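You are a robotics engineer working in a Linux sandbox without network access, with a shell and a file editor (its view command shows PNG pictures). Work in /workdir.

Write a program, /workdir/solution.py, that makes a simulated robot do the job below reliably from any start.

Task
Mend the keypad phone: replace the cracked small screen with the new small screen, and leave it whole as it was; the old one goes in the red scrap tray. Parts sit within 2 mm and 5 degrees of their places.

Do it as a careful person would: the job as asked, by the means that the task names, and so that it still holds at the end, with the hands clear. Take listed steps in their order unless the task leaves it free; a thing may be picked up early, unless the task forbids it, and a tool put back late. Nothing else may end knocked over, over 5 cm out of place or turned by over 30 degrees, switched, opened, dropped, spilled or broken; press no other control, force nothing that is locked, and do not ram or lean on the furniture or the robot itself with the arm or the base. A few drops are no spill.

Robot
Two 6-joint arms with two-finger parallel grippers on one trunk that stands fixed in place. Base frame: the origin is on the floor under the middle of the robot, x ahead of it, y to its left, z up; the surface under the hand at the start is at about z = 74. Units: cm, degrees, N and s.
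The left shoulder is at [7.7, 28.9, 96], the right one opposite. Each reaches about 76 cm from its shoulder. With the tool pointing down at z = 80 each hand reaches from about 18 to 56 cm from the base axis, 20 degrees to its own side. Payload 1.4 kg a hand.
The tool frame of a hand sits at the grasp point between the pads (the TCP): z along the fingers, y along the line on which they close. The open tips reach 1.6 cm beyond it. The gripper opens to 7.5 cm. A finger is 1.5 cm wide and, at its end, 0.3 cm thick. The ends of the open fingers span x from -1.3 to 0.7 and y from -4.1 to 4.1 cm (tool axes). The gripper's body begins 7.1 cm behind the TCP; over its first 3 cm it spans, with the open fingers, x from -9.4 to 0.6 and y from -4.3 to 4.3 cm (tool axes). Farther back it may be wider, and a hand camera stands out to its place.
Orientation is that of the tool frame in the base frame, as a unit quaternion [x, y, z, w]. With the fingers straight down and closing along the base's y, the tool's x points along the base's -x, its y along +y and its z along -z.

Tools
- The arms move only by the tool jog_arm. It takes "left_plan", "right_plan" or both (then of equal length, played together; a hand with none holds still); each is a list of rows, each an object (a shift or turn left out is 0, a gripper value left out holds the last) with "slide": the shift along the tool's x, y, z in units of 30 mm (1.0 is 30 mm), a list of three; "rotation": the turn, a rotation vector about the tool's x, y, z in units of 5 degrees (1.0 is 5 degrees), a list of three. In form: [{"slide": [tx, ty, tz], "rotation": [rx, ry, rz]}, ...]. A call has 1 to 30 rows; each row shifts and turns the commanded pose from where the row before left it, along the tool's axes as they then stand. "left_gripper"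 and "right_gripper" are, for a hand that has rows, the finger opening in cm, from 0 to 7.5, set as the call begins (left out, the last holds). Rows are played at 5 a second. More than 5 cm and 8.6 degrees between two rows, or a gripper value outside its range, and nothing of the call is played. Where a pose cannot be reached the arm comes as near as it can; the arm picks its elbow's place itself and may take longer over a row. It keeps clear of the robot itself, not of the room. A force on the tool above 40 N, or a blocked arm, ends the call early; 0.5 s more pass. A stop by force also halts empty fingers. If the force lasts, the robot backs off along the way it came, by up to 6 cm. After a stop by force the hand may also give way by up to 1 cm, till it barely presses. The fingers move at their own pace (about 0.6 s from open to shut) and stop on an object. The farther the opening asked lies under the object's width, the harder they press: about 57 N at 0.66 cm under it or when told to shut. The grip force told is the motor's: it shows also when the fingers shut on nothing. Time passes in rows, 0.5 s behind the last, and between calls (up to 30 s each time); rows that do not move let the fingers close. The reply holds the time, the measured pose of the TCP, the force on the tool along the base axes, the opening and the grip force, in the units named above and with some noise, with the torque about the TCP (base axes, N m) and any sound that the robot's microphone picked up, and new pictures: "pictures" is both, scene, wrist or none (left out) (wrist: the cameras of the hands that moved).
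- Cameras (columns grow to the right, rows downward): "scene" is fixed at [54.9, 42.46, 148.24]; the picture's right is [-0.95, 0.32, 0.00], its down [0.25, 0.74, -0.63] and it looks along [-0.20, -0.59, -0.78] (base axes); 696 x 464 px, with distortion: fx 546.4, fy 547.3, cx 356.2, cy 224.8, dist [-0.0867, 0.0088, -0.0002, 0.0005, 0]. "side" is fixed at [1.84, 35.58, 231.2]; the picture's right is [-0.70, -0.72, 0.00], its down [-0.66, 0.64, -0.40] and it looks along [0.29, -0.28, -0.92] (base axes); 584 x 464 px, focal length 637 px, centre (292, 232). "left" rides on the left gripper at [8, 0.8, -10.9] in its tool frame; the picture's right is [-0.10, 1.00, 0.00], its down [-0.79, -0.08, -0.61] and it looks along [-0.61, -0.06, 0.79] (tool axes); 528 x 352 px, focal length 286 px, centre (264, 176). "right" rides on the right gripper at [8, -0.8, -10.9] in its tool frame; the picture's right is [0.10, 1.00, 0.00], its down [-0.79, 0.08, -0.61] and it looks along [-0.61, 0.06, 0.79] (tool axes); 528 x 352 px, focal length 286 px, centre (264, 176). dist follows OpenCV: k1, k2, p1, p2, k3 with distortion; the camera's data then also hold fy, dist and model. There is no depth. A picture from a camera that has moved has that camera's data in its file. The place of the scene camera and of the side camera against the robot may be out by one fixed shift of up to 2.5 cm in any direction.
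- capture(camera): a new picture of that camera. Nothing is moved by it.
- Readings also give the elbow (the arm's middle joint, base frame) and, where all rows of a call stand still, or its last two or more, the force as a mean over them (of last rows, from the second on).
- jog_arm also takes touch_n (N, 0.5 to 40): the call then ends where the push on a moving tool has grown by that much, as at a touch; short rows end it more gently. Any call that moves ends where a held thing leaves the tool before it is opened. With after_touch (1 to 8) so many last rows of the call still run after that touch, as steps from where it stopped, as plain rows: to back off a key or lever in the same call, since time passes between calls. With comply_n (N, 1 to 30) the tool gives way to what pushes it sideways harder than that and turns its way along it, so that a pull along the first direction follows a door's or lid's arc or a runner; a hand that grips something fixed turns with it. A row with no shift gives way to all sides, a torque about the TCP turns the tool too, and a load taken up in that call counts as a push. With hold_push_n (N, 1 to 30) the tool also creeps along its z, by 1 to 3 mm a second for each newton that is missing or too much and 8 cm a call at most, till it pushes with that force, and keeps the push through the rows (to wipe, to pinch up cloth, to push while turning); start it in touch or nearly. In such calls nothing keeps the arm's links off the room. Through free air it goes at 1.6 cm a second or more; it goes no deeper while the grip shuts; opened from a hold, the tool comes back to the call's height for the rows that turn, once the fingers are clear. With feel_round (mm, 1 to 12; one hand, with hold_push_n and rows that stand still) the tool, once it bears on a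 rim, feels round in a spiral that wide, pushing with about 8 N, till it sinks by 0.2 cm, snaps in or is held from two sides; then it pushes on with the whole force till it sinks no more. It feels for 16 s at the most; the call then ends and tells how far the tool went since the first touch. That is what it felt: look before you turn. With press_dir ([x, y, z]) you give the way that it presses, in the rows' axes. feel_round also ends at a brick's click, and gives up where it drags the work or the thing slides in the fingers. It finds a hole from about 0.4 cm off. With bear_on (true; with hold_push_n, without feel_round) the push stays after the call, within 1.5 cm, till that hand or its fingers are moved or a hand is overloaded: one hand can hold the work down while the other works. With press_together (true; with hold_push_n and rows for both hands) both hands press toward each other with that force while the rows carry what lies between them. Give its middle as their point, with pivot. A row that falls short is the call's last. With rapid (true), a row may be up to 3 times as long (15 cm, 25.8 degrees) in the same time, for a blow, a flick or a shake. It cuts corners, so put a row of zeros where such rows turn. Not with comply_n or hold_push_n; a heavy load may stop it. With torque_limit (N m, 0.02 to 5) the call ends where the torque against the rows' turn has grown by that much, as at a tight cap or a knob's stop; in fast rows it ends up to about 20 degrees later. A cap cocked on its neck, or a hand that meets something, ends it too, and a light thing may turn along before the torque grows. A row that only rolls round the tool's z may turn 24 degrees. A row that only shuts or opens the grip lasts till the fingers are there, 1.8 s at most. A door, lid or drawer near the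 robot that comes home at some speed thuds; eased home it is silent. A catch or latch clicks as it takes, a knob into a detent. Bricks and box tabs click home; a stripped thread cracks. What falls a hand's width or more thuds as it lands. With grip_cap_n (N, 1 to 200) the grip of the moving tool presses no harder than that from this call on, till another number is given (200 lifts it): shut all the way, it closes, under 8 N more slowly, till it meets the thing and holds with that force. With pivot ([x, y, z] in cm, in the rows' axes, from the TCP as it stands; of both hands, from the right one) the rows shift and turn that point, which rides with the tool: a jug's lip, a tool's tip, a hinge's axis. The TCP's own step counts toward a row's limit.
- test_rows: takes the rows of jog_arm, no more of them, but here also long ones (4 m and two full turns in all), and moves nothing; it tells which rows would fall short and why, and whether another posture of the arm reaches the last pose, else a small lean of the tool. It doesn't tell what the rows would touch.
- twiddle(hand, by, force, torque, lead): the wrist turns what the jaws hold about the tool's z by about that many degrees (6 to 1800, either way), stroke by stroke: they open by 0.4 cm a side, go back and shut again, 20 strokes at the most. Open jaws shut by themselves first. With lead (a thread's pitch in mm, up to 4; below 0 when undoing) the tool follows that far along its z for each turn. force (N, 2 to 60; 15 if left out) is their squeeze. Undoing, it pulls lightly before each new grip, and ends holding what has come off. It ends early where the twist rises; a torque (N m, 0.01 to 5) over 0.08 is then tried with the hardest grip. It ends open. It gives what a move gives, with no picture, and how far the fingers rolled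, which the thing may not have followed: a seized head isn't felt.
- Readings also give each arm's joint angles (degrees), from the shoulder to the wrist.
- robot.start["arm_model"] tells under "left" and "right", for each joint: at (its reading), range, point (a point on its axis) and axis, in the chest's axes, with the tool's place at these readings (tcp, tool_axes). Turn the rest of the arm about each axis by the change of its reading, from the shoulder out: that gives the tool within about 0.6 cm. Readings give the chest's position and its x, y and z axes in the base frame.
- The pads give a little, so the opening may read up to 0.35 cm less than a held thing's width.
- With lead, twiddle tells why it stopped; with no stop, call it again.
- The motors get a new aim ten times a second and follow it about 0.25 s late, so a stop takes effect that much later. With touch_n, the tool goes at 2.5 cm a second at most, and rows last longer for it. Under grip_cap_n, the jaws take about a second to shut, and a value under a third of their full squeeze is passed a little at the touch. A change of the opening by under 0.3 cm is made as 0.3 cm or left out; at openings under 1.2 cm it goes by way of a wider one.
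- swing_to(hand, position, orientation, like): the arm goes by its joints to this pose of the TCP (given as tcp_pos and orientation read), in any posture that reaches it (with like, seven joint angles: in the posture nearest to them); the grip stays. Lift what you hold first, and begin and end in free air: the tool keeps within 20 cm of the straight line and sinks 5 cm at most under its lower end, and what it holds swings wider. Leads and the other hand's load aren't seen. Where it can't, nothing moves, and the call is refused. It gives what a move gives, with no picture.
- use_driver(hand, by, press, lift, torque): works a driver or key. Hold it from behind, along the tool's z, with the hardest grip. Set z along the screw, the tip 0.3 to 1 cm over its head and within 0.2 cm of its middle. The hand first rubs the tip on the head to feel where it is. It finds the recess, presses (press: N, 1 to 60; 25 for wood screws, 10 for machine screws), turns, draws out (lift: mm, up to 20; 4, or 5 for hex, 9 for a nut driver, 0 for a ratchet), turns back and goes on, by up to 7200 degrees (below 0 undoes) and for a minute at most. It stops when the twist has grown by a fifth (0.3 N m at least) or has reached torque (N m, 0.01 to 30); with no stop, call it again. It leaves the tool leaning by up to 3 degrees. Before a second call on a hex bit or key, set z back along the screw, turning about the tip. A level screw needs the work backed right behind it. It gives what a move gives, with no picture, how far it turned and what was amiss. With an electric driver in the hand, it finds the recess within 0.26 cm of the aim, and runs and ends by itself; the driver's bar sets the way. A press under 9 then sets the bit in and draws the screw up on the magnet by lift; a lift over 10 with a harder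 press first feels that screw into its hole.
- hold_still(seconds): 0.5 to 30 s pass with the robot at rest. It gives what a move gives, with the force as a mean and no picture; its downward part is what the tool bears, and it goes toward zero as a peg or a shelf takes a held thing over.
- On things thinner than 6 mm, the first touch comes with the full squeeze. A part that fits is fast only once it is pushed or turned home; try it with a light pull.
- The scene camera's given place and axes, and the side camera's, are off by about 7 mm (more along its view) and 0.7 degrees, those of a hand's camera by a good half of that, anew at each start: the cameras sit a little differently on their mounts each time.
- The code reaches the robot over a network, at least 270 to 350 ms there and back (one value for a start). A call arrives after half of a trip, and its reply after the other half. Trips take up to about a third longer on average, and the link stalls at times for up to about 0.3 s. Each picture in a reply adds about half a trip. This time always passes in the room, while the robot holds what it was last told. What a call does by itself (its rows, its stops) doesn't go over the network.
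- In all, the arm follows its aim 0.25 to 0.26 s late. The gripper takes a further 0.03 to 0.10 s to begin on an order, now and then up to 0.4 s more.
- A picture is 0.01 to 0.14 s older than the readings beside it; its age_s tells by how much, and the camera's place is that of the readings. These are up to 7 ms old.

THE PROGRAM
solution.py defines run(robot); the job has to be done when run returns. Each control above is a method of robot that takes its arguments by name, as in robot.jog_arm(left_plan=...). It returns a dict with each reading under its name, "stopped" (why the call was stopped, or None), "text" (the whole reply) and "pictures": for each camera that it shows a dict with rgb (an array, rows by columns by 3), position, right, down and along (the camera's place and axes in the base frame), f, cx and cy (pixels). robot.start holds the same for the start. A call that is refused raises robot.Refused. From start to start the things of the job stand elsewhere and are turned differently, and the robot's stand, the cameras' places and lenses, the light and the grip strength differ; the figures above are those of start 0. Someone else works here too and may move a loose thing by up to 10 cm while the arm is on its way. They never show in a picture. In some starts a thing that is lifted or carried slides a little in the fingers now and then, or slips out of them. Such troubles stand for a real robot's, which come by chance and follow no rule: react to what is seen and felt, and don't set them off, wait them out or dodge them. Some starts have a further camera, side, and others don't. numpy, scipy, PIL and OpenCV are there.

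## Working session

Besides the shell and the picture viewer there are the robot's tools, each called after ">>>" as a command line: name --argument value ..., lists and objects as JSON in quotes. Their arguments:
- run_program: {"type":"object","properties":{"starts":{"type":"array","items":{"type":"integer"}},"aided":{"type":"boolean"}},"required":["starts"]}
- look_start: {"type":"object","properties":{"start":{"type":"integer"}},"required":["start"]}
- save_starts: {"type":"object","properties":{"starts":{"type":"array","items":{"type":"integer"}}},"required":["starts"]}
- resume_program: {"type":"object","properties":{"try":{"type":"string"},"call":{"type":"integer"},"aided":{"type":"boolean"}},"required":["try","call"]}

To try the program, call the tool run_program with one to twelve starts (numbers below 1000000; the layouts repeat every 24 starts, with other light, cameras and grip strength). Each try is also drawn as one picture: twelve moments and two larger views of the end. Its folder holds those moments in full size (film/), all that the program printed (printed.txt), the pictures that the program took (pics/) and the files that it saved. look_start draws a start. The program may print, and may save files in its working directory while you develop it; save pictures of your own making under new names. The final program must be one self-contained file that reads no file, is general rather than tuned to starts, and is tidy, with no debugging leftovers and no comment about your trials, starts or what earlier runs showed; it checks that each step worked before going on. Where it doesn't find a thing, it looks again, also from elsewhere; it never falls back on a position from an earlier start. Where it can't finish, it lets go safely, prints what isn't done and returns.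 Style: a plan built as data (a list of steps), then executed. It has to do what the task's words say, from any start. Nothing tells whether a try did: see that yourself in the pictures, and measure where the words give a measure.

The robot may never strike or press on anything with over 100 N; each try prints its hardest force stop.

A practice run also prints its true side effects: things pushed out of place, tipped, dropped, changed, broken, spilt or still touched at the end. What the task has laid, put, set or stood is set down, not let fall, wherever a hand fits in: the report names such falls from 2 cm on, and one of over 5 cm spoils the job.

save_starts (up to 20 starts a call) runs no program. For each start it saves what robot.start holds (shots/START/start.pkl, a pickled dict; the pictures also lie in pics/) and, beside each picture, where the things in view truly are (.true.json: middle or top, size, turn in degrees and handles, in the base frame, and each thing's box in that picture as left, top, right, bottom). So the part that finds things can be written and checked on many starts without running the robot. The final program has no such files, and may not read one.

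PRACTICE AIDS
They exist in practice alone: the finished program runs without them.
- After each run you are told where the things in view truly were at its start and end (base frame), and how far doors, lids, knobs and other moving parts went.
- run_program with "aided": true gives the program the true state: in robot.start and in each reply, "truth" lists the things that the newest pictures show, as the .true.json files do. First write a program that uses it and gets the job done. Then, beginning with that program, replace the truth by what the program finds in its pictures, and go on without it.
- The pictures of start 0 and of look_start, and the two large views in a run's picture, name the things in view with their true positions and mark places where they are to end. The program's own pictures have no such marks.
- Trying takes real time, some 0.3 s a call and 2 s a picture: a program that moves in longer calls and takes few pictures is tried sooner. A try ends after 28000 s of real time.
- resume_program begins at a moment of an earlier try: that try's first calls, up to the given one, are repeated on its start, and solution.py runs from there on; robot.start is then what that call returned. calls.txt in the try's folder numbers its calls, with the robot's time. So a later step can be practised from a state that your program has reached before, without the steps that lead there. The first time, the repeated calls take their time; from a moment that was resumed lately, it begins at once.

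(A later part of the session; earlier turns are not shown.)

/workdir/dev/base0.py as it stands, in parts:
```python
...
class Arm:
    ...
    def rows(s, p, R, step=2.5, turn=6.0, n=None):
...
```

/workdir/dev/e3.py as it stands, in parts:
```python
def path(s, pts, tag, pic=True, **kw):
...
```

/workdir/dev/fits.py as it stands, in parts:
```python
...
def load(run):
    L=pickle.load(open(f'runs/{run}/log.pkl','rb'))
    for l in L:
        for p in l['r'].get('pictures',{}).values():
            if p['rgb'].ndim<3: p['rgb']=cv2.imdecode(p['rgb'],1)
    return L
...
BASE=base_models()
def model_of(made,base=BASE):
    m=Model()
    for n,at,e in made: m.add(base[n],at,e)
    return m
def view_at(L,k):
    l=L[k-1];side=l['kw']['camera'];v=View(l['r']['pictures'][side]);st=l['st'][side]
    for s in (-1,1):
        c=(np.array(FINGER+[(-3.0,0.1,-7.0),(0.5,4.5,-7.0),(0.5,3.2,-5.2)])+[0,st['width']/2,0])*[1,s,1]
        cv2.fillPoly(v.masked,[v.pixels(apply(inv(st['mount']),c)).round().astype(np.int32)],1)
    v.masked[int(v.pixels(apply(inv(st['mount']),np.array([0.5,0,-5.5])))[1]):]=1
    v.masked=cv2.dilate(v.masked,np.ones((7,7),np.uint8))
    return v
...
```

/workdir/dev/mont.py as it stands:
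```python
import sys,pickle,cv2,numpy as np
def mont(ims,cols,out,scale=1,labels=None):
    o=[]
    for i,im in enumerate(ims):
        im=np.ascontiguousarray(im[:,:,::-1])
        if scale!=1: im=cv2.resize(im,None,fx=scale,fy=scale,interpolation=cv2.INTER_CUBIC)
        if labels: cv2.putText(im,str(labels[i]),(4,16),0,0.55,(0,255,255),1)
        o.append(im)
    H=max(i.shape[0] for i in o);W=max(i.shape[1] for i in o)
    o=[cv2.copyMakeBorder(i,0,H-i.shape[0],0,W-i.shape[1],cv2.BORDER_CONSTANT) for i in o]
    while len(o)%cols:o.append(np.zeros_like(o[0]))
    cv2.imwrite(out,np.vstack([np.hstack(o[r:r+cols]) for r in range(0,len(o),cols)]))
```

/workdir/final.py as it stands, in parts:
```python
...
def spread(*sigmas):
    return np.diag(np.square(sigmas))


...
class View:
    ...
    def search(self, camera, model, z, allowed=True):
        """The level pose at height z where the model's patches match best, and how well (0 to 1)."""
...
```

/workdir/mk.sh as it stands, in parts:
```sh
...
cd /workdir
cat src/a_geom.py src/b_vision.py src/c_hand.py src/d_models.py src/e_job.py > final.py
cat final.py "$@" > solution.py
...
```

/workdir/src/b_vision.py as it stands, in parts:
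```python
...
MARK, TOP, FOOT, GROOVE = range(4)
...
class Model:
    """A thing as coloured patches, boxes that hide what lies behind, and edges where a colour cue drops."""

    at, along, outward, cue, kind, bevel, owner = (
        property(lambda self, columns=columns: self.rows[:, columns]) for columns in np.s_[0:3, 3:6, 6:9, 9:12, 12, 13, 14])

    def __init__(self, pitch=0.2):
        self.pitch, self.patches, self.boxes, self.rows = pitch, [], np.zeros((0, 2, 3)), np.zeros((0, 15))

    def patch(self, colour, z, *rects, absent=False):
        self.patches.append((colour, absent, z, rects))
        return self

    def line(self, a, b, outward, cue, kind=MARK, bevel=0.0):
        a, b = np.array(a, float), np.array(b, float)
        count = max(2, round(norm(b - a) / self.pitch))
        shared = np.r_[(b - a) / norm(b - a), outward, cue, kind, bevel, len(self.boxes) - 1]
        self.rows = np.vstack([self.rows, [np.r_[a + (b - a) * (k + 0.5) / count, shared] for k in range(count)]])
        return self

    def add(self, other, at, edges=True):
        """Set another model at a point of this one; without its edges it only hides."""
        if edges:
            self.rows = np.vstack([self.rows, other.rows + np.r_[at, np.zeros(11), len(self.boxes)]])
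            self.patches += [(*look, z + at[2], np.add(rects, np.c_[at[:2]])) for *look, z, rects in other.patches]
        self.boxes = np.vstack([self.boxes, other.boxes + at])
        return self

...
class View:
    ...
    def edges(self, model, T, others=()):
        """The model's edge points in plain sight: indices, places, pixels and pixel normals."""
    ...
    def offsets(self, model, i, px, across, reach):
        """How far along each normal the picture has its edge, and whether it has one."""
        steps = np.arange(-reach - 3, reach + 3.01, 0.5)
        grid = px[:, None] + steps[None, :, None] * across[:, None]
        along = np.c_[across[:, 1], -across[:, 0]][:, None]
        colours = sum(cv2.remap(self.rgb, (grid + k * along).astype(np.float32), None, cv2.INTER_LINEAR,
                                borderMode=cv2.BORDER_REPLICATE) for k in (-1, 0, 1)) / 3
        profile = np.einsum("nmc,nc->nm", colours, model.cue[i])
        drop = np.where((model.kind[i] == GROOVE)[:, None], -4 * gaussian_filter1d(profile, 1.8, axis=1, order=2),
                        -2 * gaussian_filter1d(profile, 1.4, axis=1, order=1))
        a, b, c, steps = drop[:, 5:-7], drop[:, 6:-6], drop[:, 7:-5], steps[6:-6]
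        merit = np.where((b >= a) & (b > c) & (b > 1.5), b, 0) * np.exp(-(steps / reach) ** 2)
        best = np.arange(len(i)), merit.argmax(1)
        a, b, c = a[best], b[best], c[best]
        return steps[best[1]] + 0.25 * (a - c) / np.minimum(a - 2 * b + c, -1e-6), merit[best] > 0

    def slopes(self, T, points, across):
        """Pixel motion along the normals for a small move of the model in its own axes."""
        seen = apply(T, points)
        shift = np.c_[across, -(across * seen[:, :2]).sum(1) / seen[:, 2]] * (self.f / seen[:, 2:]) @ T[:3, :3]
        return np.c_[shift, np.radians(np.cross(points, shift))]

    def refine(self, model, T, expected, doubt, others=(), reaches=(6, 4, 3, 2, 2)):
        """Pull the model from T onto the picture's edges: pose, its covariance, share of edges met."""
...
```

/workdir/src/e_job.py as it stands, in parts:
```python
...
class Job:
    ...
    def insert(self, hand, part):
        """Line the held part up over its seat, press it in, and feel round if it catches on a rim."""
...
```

```bash
cd /workdir && cat > dev/ins.py <<'EOF'
"""compact insertion lines: vision miss vs truth"""
import sys,re
for run in sys.argv[2:]:
    on=False;held=None
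    for l in open(f'runs/{run}/trace.txt'):
        if '== ' in l:
            on='insert' in l and sys.argv[1] in l
            if on: print(run,l.strip())
        elif on:
            if ' held ' in l: held=l
            elif ' F [' in l and held:
                a=re.findall(r'\[([^\]]*)\]',l);h=re.findall(r'\[([^\]]*)\]',held)
                print(l.split()[0],'sh',l.split()[3],re.search(r' (\d\.\d\d) ',held).group(1),'miss',' '.join(a[-2].split()),'Fz',a[-1].split()[-1],'| held',' '.join(h[0].split()[i] for i in (0,2,4)),'| T',held.split('true')[-1].strip() if 'true' in held else '')
            else: print(l.strip()[:170])
EOF
python dev/ins.py screen 015_start23 | head -60
```

```text
015_start23 #115 == insert left new screen
#115 !!TROUBLE the left hand cannot reach there
#116 free [36.25  0.5 ]
015_start23 #132 == insert left new screen
#134 sh 0.98 0.36 miss 0.22 0.04 1.14 -0.24 -0.24 0.24 Fz -0.5 | held 0.03 0. 0.43 | T [53.8, 4.0, 77.9] 0.0 0
#136 sh 0.98 0.32 miss 0.02 0.14 0.85 -0.02 0.21 0.26 Fz -1.1 | held 0.02 0.01 0.57 | T [53.6, 4.1, 77.6] 0.0 0
#138 sh 1.00 0.31 miss 0.04 0.03 0.54 0.03 0.3 0.22 Fz 0.7 | held 0.01 0.02 0.71 | T [53.6, 4.0, 77.3] 0.0 0
#140 sh 1.00 0.90 miss -0.07 -0.03 0.12 0.07 -0.27 0.12 Fz 5.2 | held -0. 0.03 0.65 | T [53.6, 4.0, 76.9] 0.0 0
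#142 sh 1.00 0.91 miss -0.07 -0.02 0.02 0.2 -0.07 -0.06 Fz 7.5 | held -0.01 0.03 0.74 | T [53.6, 4.0, 76.8] 0.0 0
#145 see phone 0.87
#145 see new screen 0.81 tip [ 0.08  0.03  3.13  0.39 -0.48 -0.06] seat [-0.1  -0.01  0.12 -0.1  -0.22 -0.02] true [53.6, 4.0, 76.8] 0.0 0
#145 !!TROUBLE the new screen does not sit right
015_start23 #154 == insert left new screen
#156 sh 1.00 0.71 miss 0.06 -0.1 1.15 -0.24 0.28 0.13 Fz -0.2 | held 0.12 -0.03 0.64 | T [53.8, 3.9, 77.8] 0.0 0
#158 sh 1.00 0.29 miss -0.04 0.17 0.78 0.42 0.38 0.32 Fz 0.2 | held 0.12 -0.03 0.73 | T [53.7, 4.2, 77.4] 0.0 1
#160 sh 1.00 0.86 miss -0.03 0.09 0.37 0.11 -0. 0.03 Fz -0.5 | held 0.12 -0.02 0.64 | T [53.7, 4.1, 77.0] 0.0 0
#162 sh 0.81 0.89 miss -0.09 0.07 0.33 0.17 -0.07 0. Fz -1.5 | held 0.12 -0.02 0.42 | T [53.7, 4.1, 77.0] 0.0 0
#164 sh 0.82 0.87 miss -0.09 -0.03 0.34 -0.06 -0.06 -0.06 Fz -0.4 | held 0.12 -0.02 0.31 | T [53.7, 4.0, 77.0] 0.0 0
#166 sh 1.00 0.36 miss 0.14 -0.15 0.61 -0.23 -0.16 0. Fz -0.9 | held 0.11 -0.03 0.52 | T [53.9, 3.8, 77.3] 0.0 0
#168 sh 0.85 0.89 miss -0.06 -0.04 0.33 -0.08 0.09 -0. Fz -0.9 | held 0.12 -0.02 0.37 | T [53.7, 3.9, 77.0] 0.0 0
#170 sh 0.79 0.87 miss -0.01 -0.06 0.26 -0.18 -0.48 0.04 Fz 6.9 | held 0.12 -0.02 0.08 | T [53.7, 3.9, 76.9] 0.0 1
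#172 sh 0.79 0.88 miss -0.01 -0.05 0.25 0.03 -0.45 -0.1 Fz 9.7 | held 0.12 -0.01 -0.27 | T [53.7, 3.9, 76.9] -1.0 1
#174 sh 1.00 0.88 miss 0.02 -0.03 0.34 0.2 -0.49 -0.12 Fz -0.6 | held 0.11 -0.01 -0.43 | T [53.8, 4.0, 77.0] -1.0 1
#176 sh 0.72 0.89 miss 0.06 -0.04 0.25 -0.01 -0.56 -0.08 Fz 4.0 | held 0.11 -0.01 -0.9 | T [53.8, 3.9, 76.9] -1.0 1
#178 sh 0.93 0.90 miss 0.09 -0.04 0.25 0.05 -0.83 -0.08 Fz 9.1 | held 0.1 -0. -1.34 | T [53.8, 3.9, 76.9] -1.0 1
#180 sh 0.71 0.92 miss 0.03 0. 0.28 0.06 -0.78 -0.09 Fz -0.2 | held 0.1 0. -1.58 | T [53.8, 4.0, 76.9] -1.0 1
#182 sh 0.75 0.92 miss -0.03 -0.03 0.37 0.33 -0.02 -0.13 Fz 0.1 | held 0.1 0. -1.73 | T [53.8, 4.0, 77.0] -1.0 1
#184 sh 1.00 0.91 miss -0.15 0.02 0.13 0.3 -0.11 -0.08 Fz 4.1 | held 0.1 -0. -1.81 | T [53.6, 4.0, 76.8] -1.0 1
#186 sh 1.00 0.91 miss -0.01 -0.05 0.31 -0.07 0.14 0.22 Fz 0.4 | held 0.1 0.01 -2.05 | T [53.7, 3.9, 76.9] 0.0 0
#188 sh 0.99 0.90 miss 0.03 -0.07 0.36 0.01 0.1 0.26 Fz -0.4 | held 0.1 0.01 -2.15 | T [53.8, 3.9, 77.0] 0.0 0
#190 sh 0.86 0.91 miss 0.06 0.03 0.35 0.02 0.15 0.33 Fz -0.2 | held 0.1 0. -2.12 | T [53.8, 4.0, 77.0] 0.0 0
#192 sh 1.00 0.85 miss 0.1 0.04 0.25 0.02 -0.59 0.02 Fz 6.7 | held 0.1 0.01 -2.76 | T [53.8, 4.0, 76.9] -1.0 1
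#194 sh 1.00 0.85 miss 0.12 0.04 0.21 -0. -1.52 0.04 Fz 8.3 | held 0.09 0.03 -3.96 | T [53.9, 4.0, 76.9] -1.0 3
#196 sh 1.00 0.85 miss 0.05 0.06 0.35 0.36 -0.86 0.02 Fz -0.2 | held 0.09 0.03 -4.57 | T [53.8, 4.0, 77.0] -1.0 2
#198 sh 1.00 0.85 miss -0.08 -0. 0.27 0.26 -0.18 -0.09 Fz 0.6 | held 0.09 0.02 -4.8 | T [53.7, 4.0, 76.9] -1.0 1
#200 sh 1.00 0.85 miss 0.02 -0.05 0.46 -0.28 -0.14 -0.02 Fz 0.6 | held 0.09 0.02 -4.93 | T [53.8, 3.9, 77.1] -1.0 1
#202 sh 1.00 0.85 miss 0.12 -0.08 0.3 -0.33 -0.37 -0. Fz 5.6 | held 0.1 0.02 -5.12 | T [53.8, 3.9, 76.9] -1.0 1
#204 sh 0.99 0.85 miss 0.09 -0.08 0.31 -0.35 -0.69 -0. Fz 2.5 | held 0.11 0.01 -5.17 | T [53.8, 3.9, 76.9] -1.0 1
#206 sh 1.00 0.85 miss -0.17 0.08 0.31 0.12 0.56 -0.03 Fz -0.1 | held 0.11 0. -4.9 | T [53.6, 4.1, 77.0] -1.0 0
#208 sh 1.00 0.85 miss -0.23 0.1 0.26 0.2 0.69 -0.02 Fz 0.1 | held 0.11 0. -4.83 | T [53.5, 4.1, 76.9] -1.0 0
#210 sh 1.00 0.85 miss -0.21 0.08 0.28 -0.13 0.13 -0.02 Fz -1.4 | held 0.11 0. -4.79 | T [53.5, 4.1, 76.9] -1.0 0
#212 sh 1.00 0.85 miss -0.12 0.03 0.49 -0.19 -0.27 -0. Fz -0.2 | held 0.11 0.01 -5.03 | T [53.6, 4.0, 77.1] -1.0 1
#214 sh 1.00 0.85 miss -0.11 0.01 0.1 0.11 0.31 -0.03 Fz 4.8 | held 0.11 0. -4.94 | T [53.6, 4.0, 76.8] -1.0 0
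#216 sh 1.00 0.85 miss -0.1 0.01 0.1 -0.04 0.16 -0.03 Fz 6.6 | held 0.12 0. -4.89 | T [53.6, 4.0, 76.8] -1.0 0
#218 sh 1.00 0.85 miss 0.03 -0.06 0.33 0.04 0.12 0. Fz 0.6 | held 0.12 0.01 -5.1 | T [53.8, 3.9, 77.0] -1.0 0
#220 sh 0.96 0.85 miss 0.11 -0.11 0.49 -0.01 0.21 -0.08 Fz -0.3 | held 0.12 0. -4.94 | T [53.9, 3.9, 77.1] -1.0 0
#222 sh 1.00 0.85 miss 0.07 -0.06 0.31 0.04 0.1 -0.12 Fz 1.5 | held 0.12 0.01 -5.14 | T [53.8, 3.9, 77.0] -1.0 0
#224 sh 0.99 0.85 miss 0.1 0.06 0.34 0.13 0.08 -0.13 Fz 0.3 | held 0.12 0.01 -5.21 | T [53.8, 4.0, 77.0] -1.0 0
#226 sh 0.99 0.85 miss 0.17 0.04 0.29 -0.01 -0.22 -0.1 Fz 5.4 | held 0.11 0.01 -5.24 | T [53.9, 4.0, 76.9] -1.0 0
#228 sh 0.99 0.85 miss 0.1 0.06 0.37 0.04 -0.16 -0.11 Fz 0.3 | held 0.11 0.01 -5.25 | T [53.8, 4.0, 77.0] -1.0 0
#230 sh 1.00 0.85 miss 0.09 0.07 0.32 0.07 -0.16 -0.07 Fz 0.1 | held 0.11 0.01 -5.31 | T [53.8, 4.0, 77.0] -1.0 0
#232 sh 1.00 0.85 miss -0.01 -0.01 0.38 0.04 -0.12 -0.05 Fz 0.6 | held 0.11 0.01 -5.34 | T [53.7, 4.0, 77.0] -1.0 0
#234 sh 0.99 0.85 miss 0.04 -0.04 0.28 -0.13 -0.67 -0.06 Fz 5.8 | held 0.11 0.02 -5.5 | T [53.8, 3.9, 76.9] -1.0 1
#236 sh 0.96 0.85 miss 0.05 -0.03 0.26 -0.05 -0.9 -0.06 Fz 9.5 | held 0.1 0.02 -5.96 | T [53.8, 3.9, 76.9] -1.0 1
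#236 !!TROUBLE the new screen does not go into its seat
#237 free [36.25  0.5 ]
015_start23 #253 == insert left new screen
#255 sh 1.00 0.29 miss 0.02 -0.35 1.04 0.05 -0.12 0.14 Fz -0.8 | held 0.02 0. 0.05 | T [53.6, 3.6, 77.8] 0.0 0
#257 sh 0.97 0.31 miss -0.09 -0.04 0.77 0.29 0.33 0.03 Fz -0.3 | held 0.02 0.01 0.22 | T [53.5, 4.0, 77.5] 0.0 1
#259 sh 1.00 0.72 miss -0.06 -0.01 0.51 0.24 0.36 0. Fz 0.2 | held 0.01 0.01 0.43 | T [53.5, 4.0, 77.3] 0.0 0Exception ignored on flushing sys.stdout:
BrokenPipeError: [Errno 32] Broken pipe
```

```bash
cd /workdir && python - <<'EOF'
import sys;sys.path.insert(0,'dev')
from fits import *
np.set_printoptions(precision=1,suppress=True)
for run in '014_start0 014_start1 014_start15 015_start2 015_start3 015_start4 015_start5 015_start6 015_start23'.split():
    L=pickle.load(open(f'runs/{run}/log.pkl','rb'))
    for s in 'left','right':
        k,q=min(((k,l['r'][s+'_joint angles']) for k,l in enumerate(L) if s+'_joint angles' in l['r']),key=lambda q:q[1][3])
        if q[3]<50: print(run,s,k,q,L[k]['r'][s+'_tcp_pos'],L[-1]['st'][s]['errors'])
EOF
grep -B8 "cannot reach" runs/015_start23/trace.txt | cut -c1-170 | head -10; python dev/ins.py carrier 015_start4 | head -24;  grep -B3 "TROUBLE" runs/015_start5/trace.txt runs/015_start6/trace.txt -h | cut -c1-170
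```

```text
014_start1 left 298 [29.7, 66.9, 0.0, 37.5, 59.5, 99.3, 26.4] [53.64, 3.71, 81.8] [ 0.4  0.5 -0.3 -0.5  0.1  0.7  0.6  0.   0.1]
014_start1 right 3 [38.0, 54.4, 0.0, 47.8, 57.6, 90.0, 0.4] [47.67, 2.55, 87.99] [ 0.   0.8 -1.1  2.6  1.4 -1.3  0.8  0.1 -0. ]
014_start15 left 58 [17.4, 62.2, 0.0, 46.2, 51.2, 96.0, 20.0] [58.61, 13.83, 82.25] [-1.2  0.7 -0.9  1.9  1.  -0.9  0.9 -0.8 -0. ]
015_start5 left 65 [28.9, 63.4, 0.0, 43.8, 56.2, 97.8, 27.9] [53.37, 4.08, 82.06] [ 0.1  0.1  0.5 -1.1  1.3  0.1  0.3 -0.2  0.2]
015_start23 left 218 [29.4, 78.0, 0.0, 21.6, 68.1, 98.4, 26.5] [53.56, 3.81, 78.88] [-0.3  0.1  0.7 -1.5 -1.6  0.3  0.3  0.5  0.2]
#105 see cracked screen 0.99 tip [-0.09 -0.04  3.18 -0.19  0.14  0.49] at [ 49.4  -16.91  74.38  -0.    -0.    16.13] true [48.8, -16.6, 74.6] 15.0 0
#105 == pick left new screen 
#108 see new screen 0.96 tip [ 0.51  0.19  3.66 -0.33 -0.09  0.31] at [49.59 19.63 74.92 -0.    0.   24.85] true [48.8, 19.7, 75.3] 26.0 0
#110 see new screen 0.96 tip [ 0.17 -0.07  1.27 -0.09 -0.01  0.18] at [49.58 19.63 74.92 -0.    0.   24.85] true [48.8, 19.7, 75.3] 26.0 0
#112 see new screen 0.80 tip [-0.01 -0.04  0.13  0.08  0.2  -0.08] at [49.59 19.63 74.92 -0.    0.   24.87] true [48.8, 19.7, 75.3] 26.0 0
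#113 grip 3.1 27.4
#115 held new screen 0.24  [-0.27  0.01  0.1   1.11 -5.11  1.11] w 3.1 true [49.0, 19.8, 76.3] 26.0 0
#115 == insert left new screen
#115 !!TROUBLE the left hand cannot reach there
--
015_start4 #175 == insert left carrier
#177 sh 0.96 0.95 miss -0.28 -0.18 1.28 -0.12 -0.16 0.12 Fz -0.5 | held 0.02 0.09 -0.27 | T [50.7, 8.9, 78.2] 0.0 0
#179 sh 0.94 0.88 miss 0.09 -0.13 1.4 -0.11 -0.18 -0.06 Fz 0.9 | held 0.03 0.09 -0.28 | T [51.1, 8.9, 78.4] 0.0 0
#181 sh 0.98 0.97 miss 0.06 0.03 0.73 0.01 0.05 0.12 Fz 0.9 | held 0.01 0.1 -0.2 | T [51.1, 9.1, 77.7] 0.0 0
#183 sh 0.96 0.82 miss -0.03 0.06 0.14 0.08 0. 0.07 Fz 10.3 | held 0. 0.11 -0.17 | T [51.0, 9.1, 77.1] 0.0 0
#185 sh 0.97 0.78 miss -0.03 0.07 0.13 0.01 -0.08 0.05 Fz 13.1 | held 0. 0.11 -0.18 | T [51.0, 9.1, 77.1] 0.0 0
#187 sh 0.95 0.81 miss -0.1 0.11 0.23 -0.03 0.1 0.18 Fz -0.4 | held -0. 0.12 -0.17 | T [51.0, 9.1, 77.1] 0.0 0
#189 sh 0.92 0.84 miss 0.04 0.07 0.38 0.06 0.04 -0.18 Fz 0.7 | held 0. 0.11 -0.12 | T [51.1, 9.1, 77.3] 0.0 0
#191 sh 0.98 0.86 miss 0.06 0.08 0.38 0.08 0.02 -0.13 Fz -1.9 | held 0. 0.11 -0.13 | T [51.1, 9.1, 77.3] 0.0 0
#193 sh 0.97 0.89 miss -0.02 0.11 0.37 0.14 0.11 -0.2 Fz -0.2 | held 0. 0.11 -0.16 | T [51.0, 9.1, 77.3] 0.0 0
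#195 sh 0.98 0.89 miss -0.08 0.13 0.39 0.27 0.25 -0.14 Fz -1.4 | held -0.01 0.12 -0.11 | T [51.0, 9.2, 77.3] 0.0 0
#197 sh 0.96 0.87 miss -0.08 0.02 0.5 -0.17 0.27 -0.21 Fz -1.0 | held -0.01 0.11 -0.05 | T [51.0, 9.1, 77.4] -1.0 1
#199 sh 0.95 0.79 miss 0.05 -0.02 0.17 -0.23 0.05 0.05 Fz 2.3 | held -0.01 0.11 -0.1 | T [51.1, 9.0, 77.1] 0.0 1
#201 sh 0.95 0.82 miss 0.06 -0.02 0.14 -0.1 0.02 0.04 Fz 9.1 | held 0. 0.11 -0.17 | T [51.1, 9.0, 77.1] 0.0 0
#203 sh 0.96 0.86 miss -0.07 -0.04 0.2 -0.02 -0.05 -0.06 Fz -0.5 | held -0.01 0.12 -0.16 | T [51.0, 9.0, 77.1] 0.0 0
#205 sh 0.99 0.96 miss -0.1 -0.12 0.18 -0.05 -0.04 -0.02 Fz 3.2 | held -0.01 0.12 -0.2 | T [50.9, 8.9, 77.1] 0.0 0
#207 sh 0.97 0.96 miss 0.2 -0.2 0.55 -0.05 -0.27 0.02 Fz -0.2 | held 0.02 0.09 -0.21 | T [51.2, 8.8, 77.5] 0.0 0
#209 sh 0.94 0.97 miss 0.15 -0.1 0.49 -0.03 -0.17 0.09 Fz 0.0 | held 0.02 0.09 -0.25 | T [51.1, 8.9, 77.4] 0.0 0
#211 sh 0.97 0.85 miss 0.02 0.04 0.45 0.1 -0.05 0.2 Fz 0.1 | held 0.01 0.1 -0.19 | T [51.0, 9.1, 77.4] 0.0 0
#213 sh 0.94 0.84 miss 0.01 0.05 0.45 0.11 0.11 0.23 Fz 0.1 | held 0. 0.11 -0.13 | T [51.0, 9.1, 77.4] 0.0 0
#215 sh 0.97 0.85 miss 0.01 0.06 0.45 0.14 0.09 0.23 Fz -0.6 | held -0. 0.11 -0.14 | T [51.0, 9.1, 77.4] 0.0 0
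#217 sh 0.98 0.85 miss 0.08 0.03 0.53 0.04 0.17 0.22 Fz 0.4 | held -0.01 0.11 -0.1 | T [51.1, 9.1, 77.5] 0.0 0
#219 sh 0.93 0.76 miss 0.12 0.02 0.18 0.15 -0.05 0.25 Fz 3.1 | held -0. 0.11 -0.15 | T [51.1, 9.0, 77.1] 0.0 0
#221 sh 0.94 0.76 miss 0.11 0.02 0.15 0.02 -0.24 0.19 Fz 8.0 | held -0. 0.11 -0.35 | T [51.1, 9.0, 77.1] 0.0 0
#181 see phone 0.87  cover [-0.02 -0.02  0.59  0.06 -0.24  0.11] F [1.0, -1.2, 1.1] 
#183 held cover 0.98  [-0.02 -0.02 -0.02 -0.04 -2.45  0.27] w 4.69 true [50.2, 4.0, 77.4] 0.0 3
#183 see phone 0.50  cover [ 0.07  0.07  0.21  0.05 -2.82  0.08] F [-3.8, 1.6, 7.1] 
#183 !!TROUBLE the phone is not where it was
--
#83 see cracked screen 0.97 tip [ 0.07  0.12  3.41  1.22  0.6  -0.2 ] at [35.85 -0.32 74.02 -0.   -0.   -0.05] true [35.1, 0.1, 74.3] -3.0 0
#83 == pick right cracked screen 
#86 see cracked screen 0.19 tip [-0.1  -0.14  3.52  0.11  0.19  0.14] at [35.85 -0.32 74.02 -0.   -0.   -0.05] true [35.1, 0.1, 74.3] -3.0 0
#86 !!TROUBLE the cracked screen is not where it was
```

```bash
cd /workdir && python dev/ins.py cover 015_start5 | head -8; grep -A3 "== insert left cover" runs/015_start5/trace.txt | grep "see phone" | cut -c1-90;  python dev/fits.py 015_start5:175+177+181 0,240,130,390 2
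```

```text
015_start5 #171 == insert left cover
#173 sh 0.82 1.00 miss 0.86 0.11 1.71 -0.12 0.11 0.01 Fz -1.6 | held -0.02 -0.01 -0.07 | T [51.0, 4.1, 78.8] 0.0 0
#175 sh 0.95 1.00 miss -0.09 0.11 1.61 0.07 0.5 0. Fz -0.2 | held -0.02 -0.01 -0.09 | T [50.1, 4.1, 78.7] 0.0 1
#177 sh 0.94 0.99 miss -0.06 -0.1 0.87 -0.1 0.15 0.03 Fz 0.2 | held -0.02 -0.01 -0.02 | T [50.1, 3.9, 77.9] 0.0 0
#179 sh 0.94 0.89 miss -0.11 -0.08 0.74 -0.1 0.26 0.02 Fz 0.2 | held -0.02 -0.01 -0.03 | T [50.0, 3.9, 77.8] 0.0 0
#181 sh 0.87 0.80 miss -0.02 -0.02 0.59 0.06 -0.24 0.11 Fz 1.1 | held -0.02 -0.02 -0.09 | T [50.1, 4.0, 77.6] 0.0 0
#183 sh 0.50 0.98 miss 0.07 0.07 0.21 0.05 -2.82 0.08 Fz 7.1 | held -0.02 -0.02 -2.45 | T [50.2, 4.0, 77.4] 0.0 3
#183 !!TROUBLE the phone is not where it was
#173 see phone 0.82  at [50.94  3.82 74.   -0.01 -0.01  0.64] cover [ 0.86  0.11  1.71 -0.
#206 see phone 0.97  at [51.81  3.95 73.99  0.01 -0.01  0.5 ] cover [0.14 0.11 1.48 0.12 0
```

View /workdir/pics/a.png

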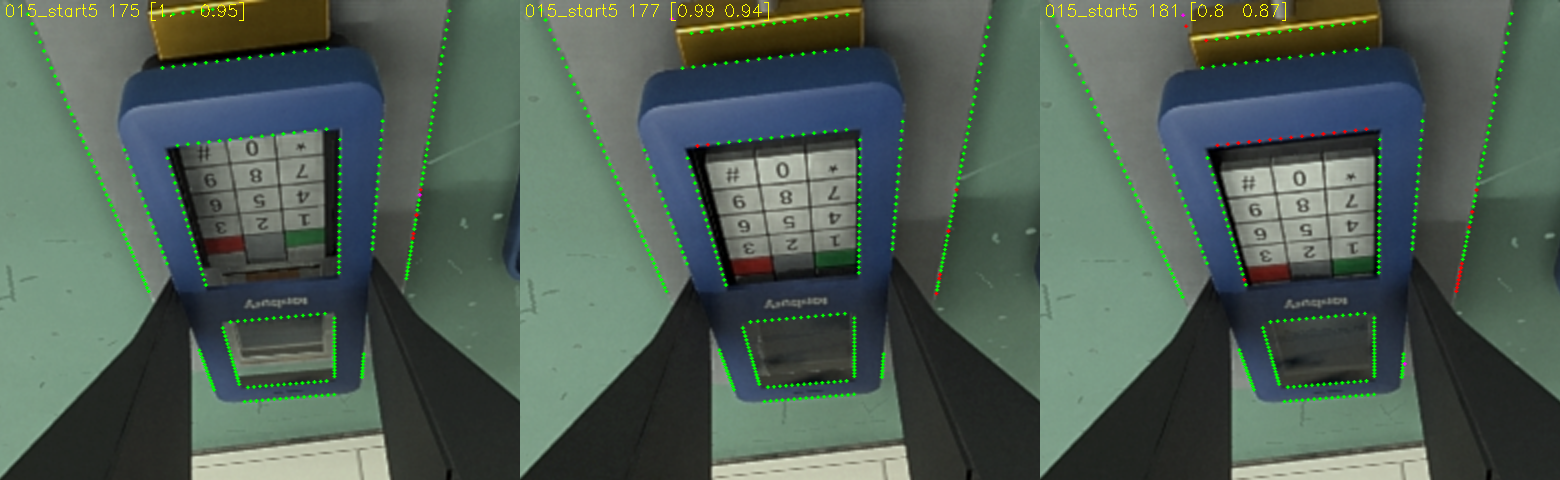

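```bash
cd /workdir && python - <<'EOF'
p='src/b_vision.py';s=open(p).read()
s=s.replace('''    at, along, outward, cue, kind, bevel, owner = (
        property(lambda self, columns=columns: self.rows[:, columns]) for columns in np.s_[0:3, 3:6, 6:9, 9:12, 12, 13, 14])
''','''    at, along, outward, cue, kind, bevel, bias, owner, edge = (
        property(lambda self, columns=columns: self.rows[:, columns]) for columns in np.s_[0:3, 3:6, 6:9, 9:12, 12, 13, 14, 15, 16])
''')
s=s.replace("np.zeros((0, 15))","np.zeros((0, 17))").replace("kind, bevel, len(self.boxes) - 1]","kind, bevel, 0, len(self.boxes) - 1, len(self.rows)]")
s=s.replace("np.r_[at, np.zeros(11), len(self.boxes)]","np.r_[at, np.zeros(12), len(self.boxes), len(self.rows)]")
s=s.replace('''        return steps[best[1]] + 0.25 * (a - c) / np.minimum(a - 2 * b + c, -1e-6), merit[best] > 0
''','''        return steps[best[1]] + 0.25 * (a - c) / np.minimum(a - 2 * b + c, -1e-6) - model.bias[i], merit[best] > 0

    def learn(self, model, T):
        """From a thing at a known pose, learn how far this camera's blur shifts each of its edges."""
        i, _, px, across = self.edges(model, T)
        offset, found = self.offsets(model, i, px, across, 2)
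        for edge in np.unique(model.edge[i]):
            its = model.edge[i] == edge
            if found[its].sum() >= max(3, 0.7 * its.sum()):
                model.bias[model.edge == edge] += np.median(offset[its & found])
''')
open(p,'w').write(s)
EOF
cat > dev/bundle.py <<'EOF'
"""per-edge offsets (cm along outward, and z) jointly with poses, from logged fits"""
import sys;sys.path.insert(0,'dev')
from fits import *
np.set_printoptions(precision=2,suppress=True,linewidth=200)
names=['phone','screen','carrier','cover']
B={'phone':BASE['phone'],'screen':BASE['new screen'],'carrier':BASE['carrier'],'cover':BASE['cover']}
key=lambda n:'screen' if 'screen' in n else n
index={};info=[]
for n in names:
    for e in np.unique(B[n].edge): index[n,e]=len(info);info.append((n,e))
K=len(info)
obs=[]
for run in sys.argv[1:]:
    L=load(run)
    for k,l in enumerate(L,1):
        if l['call']!='capture' or k%4>1 and False: continue
        last={}
        for f in l['fits']: last[f['made'][0][0]]=f
        fs=[f for n,f in last.items() if f['share']>0.7 and key(n) in names and norm(f['T'][:3,3])<22]
        if not fs: continue
        v=view_at(L,k)
        for f in fs:
            m=model_of(f['made']);ids=np.concatenate([[index[key(n),e] for e in BASE[n].edge] for n,at,e in f['made'] if e])
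            others=[(model_of(a),T) for a,T in f['others']]
            T,_,sh=v.refine(m,f['T'],f['T'],spread(.3,.3,.3,1,1,1),others,reaches=(3,2,2))
            i,P,px,n=v.edges(m,T,others);d,ok=v.offsets(m,i,px,n,2.5)
            if len(i)<12: continue
            J=v.slopes(T,P,n)
            direction=np.where((m.kind[i]==GROOVE)[:,None],m.outward[i],m.outward[i])
            obs.append(dict(ids=ids[i],d=d,ok=ok,J=J,go=(J[:,:3]*direction).sum(1),gz=J[:,2],run=run,x=np.zeros(6)))
    del L
x=np.zeros(2*K)
for c in (1.5,1.0,0.7,0.6,0.6):
    H=np.diag(np.r_[np.ones(K)/0.01**2,np.ones(K)/0.005**2]);g=np.zeros(2*K)
    for o in obs:
        r=o['d']-o['J']@o['x']-o['go']*x[o['ids']]-o['gz']*x[K+o['ids']];o['r']=r
        w=o['ok']/(1+(r/c)**2)**2/8
        A=np.zeros((len(r),2*K));A[np.arange(len(r)),o['ids']]=o['go'];A[np.arange(len(r)),K+o['ids']]=o['gz']
        Hp=inv((o['J'].T*w)@o['J']+inv(spread(.3,.3,.3,1,1,1)));C=(o['J'].T*w)@A;gp=(o['J'].T*w)@o['d']
        H+=(A.T*w)@A-C.T@Hp@C;g+=(A.T*w)@o['d']-C.T@Hp@gp;o['back']=(Hp,C,gp)
    x=np.linalg.solve(H,g)
    for o in obs: Hp,C,gp=o['back'];o['x']=Hp@(gp-C@x)
ids,r,ok=[np.concatenate([o[k] for o in obs]) for k in ('ids','r','ok')]
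print(len(obs),'fits')
for k,(n,e) in enumerate(info):
    s=ids==k;m=B[n];rows=m.edge==e
    if s.sum()>150: print('%-7s %-20s %s out%-10s n%6d found%.2f in%.2f sd%.2f  dout %+.3f dz %+.3f'%(n,np.round(m.at[rows].mean(0),2).tolist(),'MTFG'[int(m.kind[rows][0])],m.outward[rows][0][:2].astype(int).tolist(),s.sum(),ok[s].mean(),(ok&(abs(r)<.8))[s].mean(),1.48*np.median(abs(r[s&ok])),x[k],x[K+k]))
EOF
time python dev/bundle.py 015_start2 015_start3 015_start4 015_start6 015_start5
```

```text
591 fits
phone   [8.5, 0.0, 1.31]     T out[1, 0]     n  1501 found1.00 in0.99 sd0.22  dout +0.004 dz +0.002
phone   [0.0, -4.5, 1.31]    T out[0, -1]    n 12834 found1.00 in1.00 sd0.18  dout +0.002 dz +0.000
phone   [0.0, 4.5, 1.31]     T out[0, 1]     n 12504 found1.00 in0.93 sd0.33  dout +0.004 dz -0.000
phone   [-5.7, 0.0, 2.27]    T out[1, 0]     n  2190 found1.00 in1.00 sd0.13  dout +0.010 dz +0.002
phone   [-6.2, -1.78, 2.27]  T out[0, -1]    n   357 found0.99 in0.99 sd0.12  dout +0.003 dz +0.000
phone   [-6.2, 1.78, 2.27]   T out[0, 1]     n   326 found1.00 in1.00 sd0.19  dout +0.007 dz +0.000
phone   [-6.69, 0.0, 1.31]   F out[-1, 0]    n   276 found1.00 in1.00 sd0.17  dout -0.001 dz +0.000
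phone   [6.69, 0.0, 2.27]    T out[1, 0]     n   696 found1.00 in1.00 sd0.12  dout -0.000 dz -0.000
phone   [0.0, -2.4, 2.4]     T out[0, -1]    n  2843 found1.00 in1.00 sd0.16  dout -0.000 dz -0.000
phone   [0.0, 2.4, 2.4]      T out[0, 1]     n  3256 found1.00 in1.00 sd0.16  dout +0.001 dz +0.001
phone   [-5.27, 0.0, 2.57]   T out[1, 0]     n   475 found1.00 in1.00 sd0.15  dout -0.003 dz -0.001
phone   [0.0, -2.06, 2.51]   F out[0, 1]     n  2427 found1.00 in1.00 sd0.18  dout -0.003 dz +0.001
phone   [0.0, 2.06, 2.51]    F out[0, -1]    n  2379 found1.00 in0.99 sd0.16  dout +0.001 dz -0.000
phone   [0.5, 0.0, 2.5]      M out[-1, 0]    n   434 found1.00 in0.85 sd0.27  dout +0.007 dz -0.002
phone   [0.38, -1.41, 2.5]   M out[-1, 0]    n   198 found1.00 in0.98 sd0.22  dout -0.002 dz +0.000
phone   [0.38, 1.41, 2.5]    M out[-1, 0]    n   198 found1.00 in0.99 sd0.29  dout +0.001 dz -0.000
screen  [-2.07, -0.0, 0.48]  M out[-1, 0]    n  3648 found1.00 in1.00 sd0.28  dout +0.016 dz -0.005
screen  [2.07, -0.0, 0.48]   M out[1, 0]     n  3637 found0.94 in0.92 sd0.12  dout +0.007 dz +0.003
screen  [0.0, -1.6, 0.48]    M out[0, -1]    n  2869 found1.00 in1.00 sd0.14  dout +0.006 dz +0.000
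screen  [0.0, 1.6, 0.48]     M out[0, 1]     n  2890 found1.00 in1.00 sd0.13  dout +0.004 dz -0.001
screen  [-1.4, 0.0, 0.48]    M out[-1, 0]    n  3192 found1.00 in1.00 sd0.20  dout -0.011 dz +0.003
screen  [1.86, 0.0, 0.48]    M out[1, 0]     n  3192 found1.00 in1.00 sd0.17  dout -0.006 dz -0.002
screen  [0.23, -1.42, 0.48]  M out[0, -1]    n  2082 found1.00 in0.97 sd0.20  dout -0.007 dz -0.000
screen  [0.23, 1.42, 0.48]   M out[0, 1]     n  2106 found1.00 in1.00 sd0.17  dout -0.006 dz +0.000
screen  [-2.0, 0.0, 0.48]    M out[-1, 0]    n  1672 found1.00 in1.00 sd0.15  dout -0.016 dz +0.004
screen  [-1.56, 0.0, 0.48]   M out[1, 0]     n  1672 found1.00 in1.00 sd0.20  dout -0.005 dz -0.001
screen  [-1.78, -0.78, 0.48] M out[0, -1]    n   304 found1.00 in1.00 sd0.19  dout -0.001 dz -0.000
screen  [-1.78, 0.78, 0.48]  M out[0, 1]     n   304 found1.00 in1.00 sd0.17  dout -0.004 dz +0.000
carrier [4.92, -0.0, 0.57]   M out[1, 0]     n  1885 found1.00 in1.00 sd0.23  dout -0.008 dz -0.004
carrier [2.61, -1.46, 0.57]  M out[0, -1]    n  3190 found0.99 in0.84 sd0.27  dout -0.008 dz -0.000
carrier [2.61, 1.46, 0.57]   M out[0, 1]     n  3190 found0.99 in0.82 sd0.39  dout -0.008 dz +0.000
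carrier [5.27, -0.0, 0.57]   T out[1, 0]     n  2755 found1.00 in0.97 sd0.30  dout +0.008 dz +0.004
carrier [2.63, -2.05, 0.57]  T out[0, -1]    n  2609 found0.99 in0.90 sd0.27  dout -0.004 dz -0.000
carrier [2.63, 2.05, 0.57]   T out[0, 1]     n  2414 found1.00 in1.00 sd0.21  dout +0.003 dz -0.000
carrier [-2.6, -1.98, 0.73]  M out[0, -1]    n  2731 found1.00 in0.76 sd0.53  dout -0.015 dz -0.001
carrier [-2.6, 1.98, 0.73]   M out[0, 1]     n  2737 found1.00 in0.95 sd0.35  dout -0.012 dz -0.000
carrier [-5.19, 0.0, 0.57]   G out[1, 0]     n  2787 found1.00 in1.00 sd0.23  dout -0.002 dz -0.000
carrier [-4.66, 0.0, 1.14]   M out[-1, 0]    n  2688 found1.00 in1.00 sd0.16  dout +0.005 dz -0.002
carrier [-2.6, -1.56, 1.14]  M out[0, -1]    n  3424 found1.00 in1.00 sd0.22  dout +0.007 dz +0.001
carrier [-2.6, 1.56, 1.14]   M out[0, 1]     n  3579 found1.00 in1.00 sd0.20  dout +0.003 dz -0.000
carrier [-1.66, 1.04, 1.14]  M out[-1, 0]    n   748 found1.00 in1.00 sd0.17  dout -0.007 dz +0.002
carrier [-1.13, 1.04, 1.14]  M out[1, 0]     n   744 found1.00 in1.00 sd0.25  dout -0.011 dz -0.003
carrier [-3.15, 0.53, 1.14]  G out[0, 1]     n  2675 found1.00 in1.00 sd0.11  dout -0.003 dz +0.000
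carrier [-1.66, -1.05, 1.14] M out[-1, 0]    n   744 found1.00 in1.00 sd0.18  dout -0.002 dz +0.001
carrier [-1.13, -1.05, 1.14] M out[1, 0]     n   744 found1.00 in1.00 sd0.15  dout -0.002 dz -0.001
carrier [-3.15, -0.53, 1.14] G out[0, 1]     n  2675 found1.00 in1.00 sd0.09  dout -0.003 dz +0.000
carrier [-3.94, 0.0, 1.14]   G out[1, 0]     n  2674 found1.00 in1.00 sd0.07  dout -0.002 dz -0.000
carrier [-3.18, 0.0, 1.14]   G out[1, 0]     n  2650 found1.00 in1.00 sd0.08  dout -0.001 dz +0.000
carrier [-2.43, 0.0, 1.14]   G out[1, 0]     n  2623 found1.00 in1.00 sd0.08  dout -0.000 dz -0.000
cover   [5.44, 0.0, 0.94]    T out[1, 0]     n  1776 found0.98 in0.97 sd0.15  dout +0.001 dz +0.000
cover   [0.0, -2.24, 0.94]   T out[0, -1]    n  4170 found1.00 in1.00 sd0.15  dout -0.000 dz +0.000
cover   [0.0, 2.24, 0.94]    T out[0, 1]     n  4060 found1.00 in0.99 sd0.16  dout -0.001 dz +0.000
cover   [-5.6, 0.0, 0.0]     F out[-1, 0]    n  1427 found0.99 in0.99 sd0.20  dout +0.001 dz -0.000
cover   [0.88, 0.0, 1.1]     M out[-1, 0]    n  1554 found1.00 in0.99 sd0.20  dout -0.001 dz +0.000
cover   [4.52, 0.0, 1.1]     M out[1, 0]     n  1554 found1.00 in1.00 sd0.12  dout -0.001 dz -0.000
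cover   [2.7, -1.5, 1.1]     M out[0, -1]    n  1887 found1.00 in1.00 sd0.17  dout -0.001 dz -0.000
cover   [2.7, 1.5, 1.1]      M out[0, 1]     n  1887 found1.00 in1.00 sd0.21  dout +0.002 dz -0.000
cover   [-4.76, -0.0, 1.1]   M out[-1, 0]    n  1665 found1.00 in0.99 sd0.17  dout -0.003 dz +0.000
cover   [-2.62, -1.61, 1.1]  M out[0, -1]    n  1916 found1.00 in0.99 sd0.18  dout -0.004 dz -0.000
cover   [-2.62, 1.61, 1.1]   M out[0, 1]     n  1913 found1.00 in1.00 sd0.20  dout -0.004 dz -0.000
real	0m14.354s
user	0m15.126s
sys	0m0.451s
```

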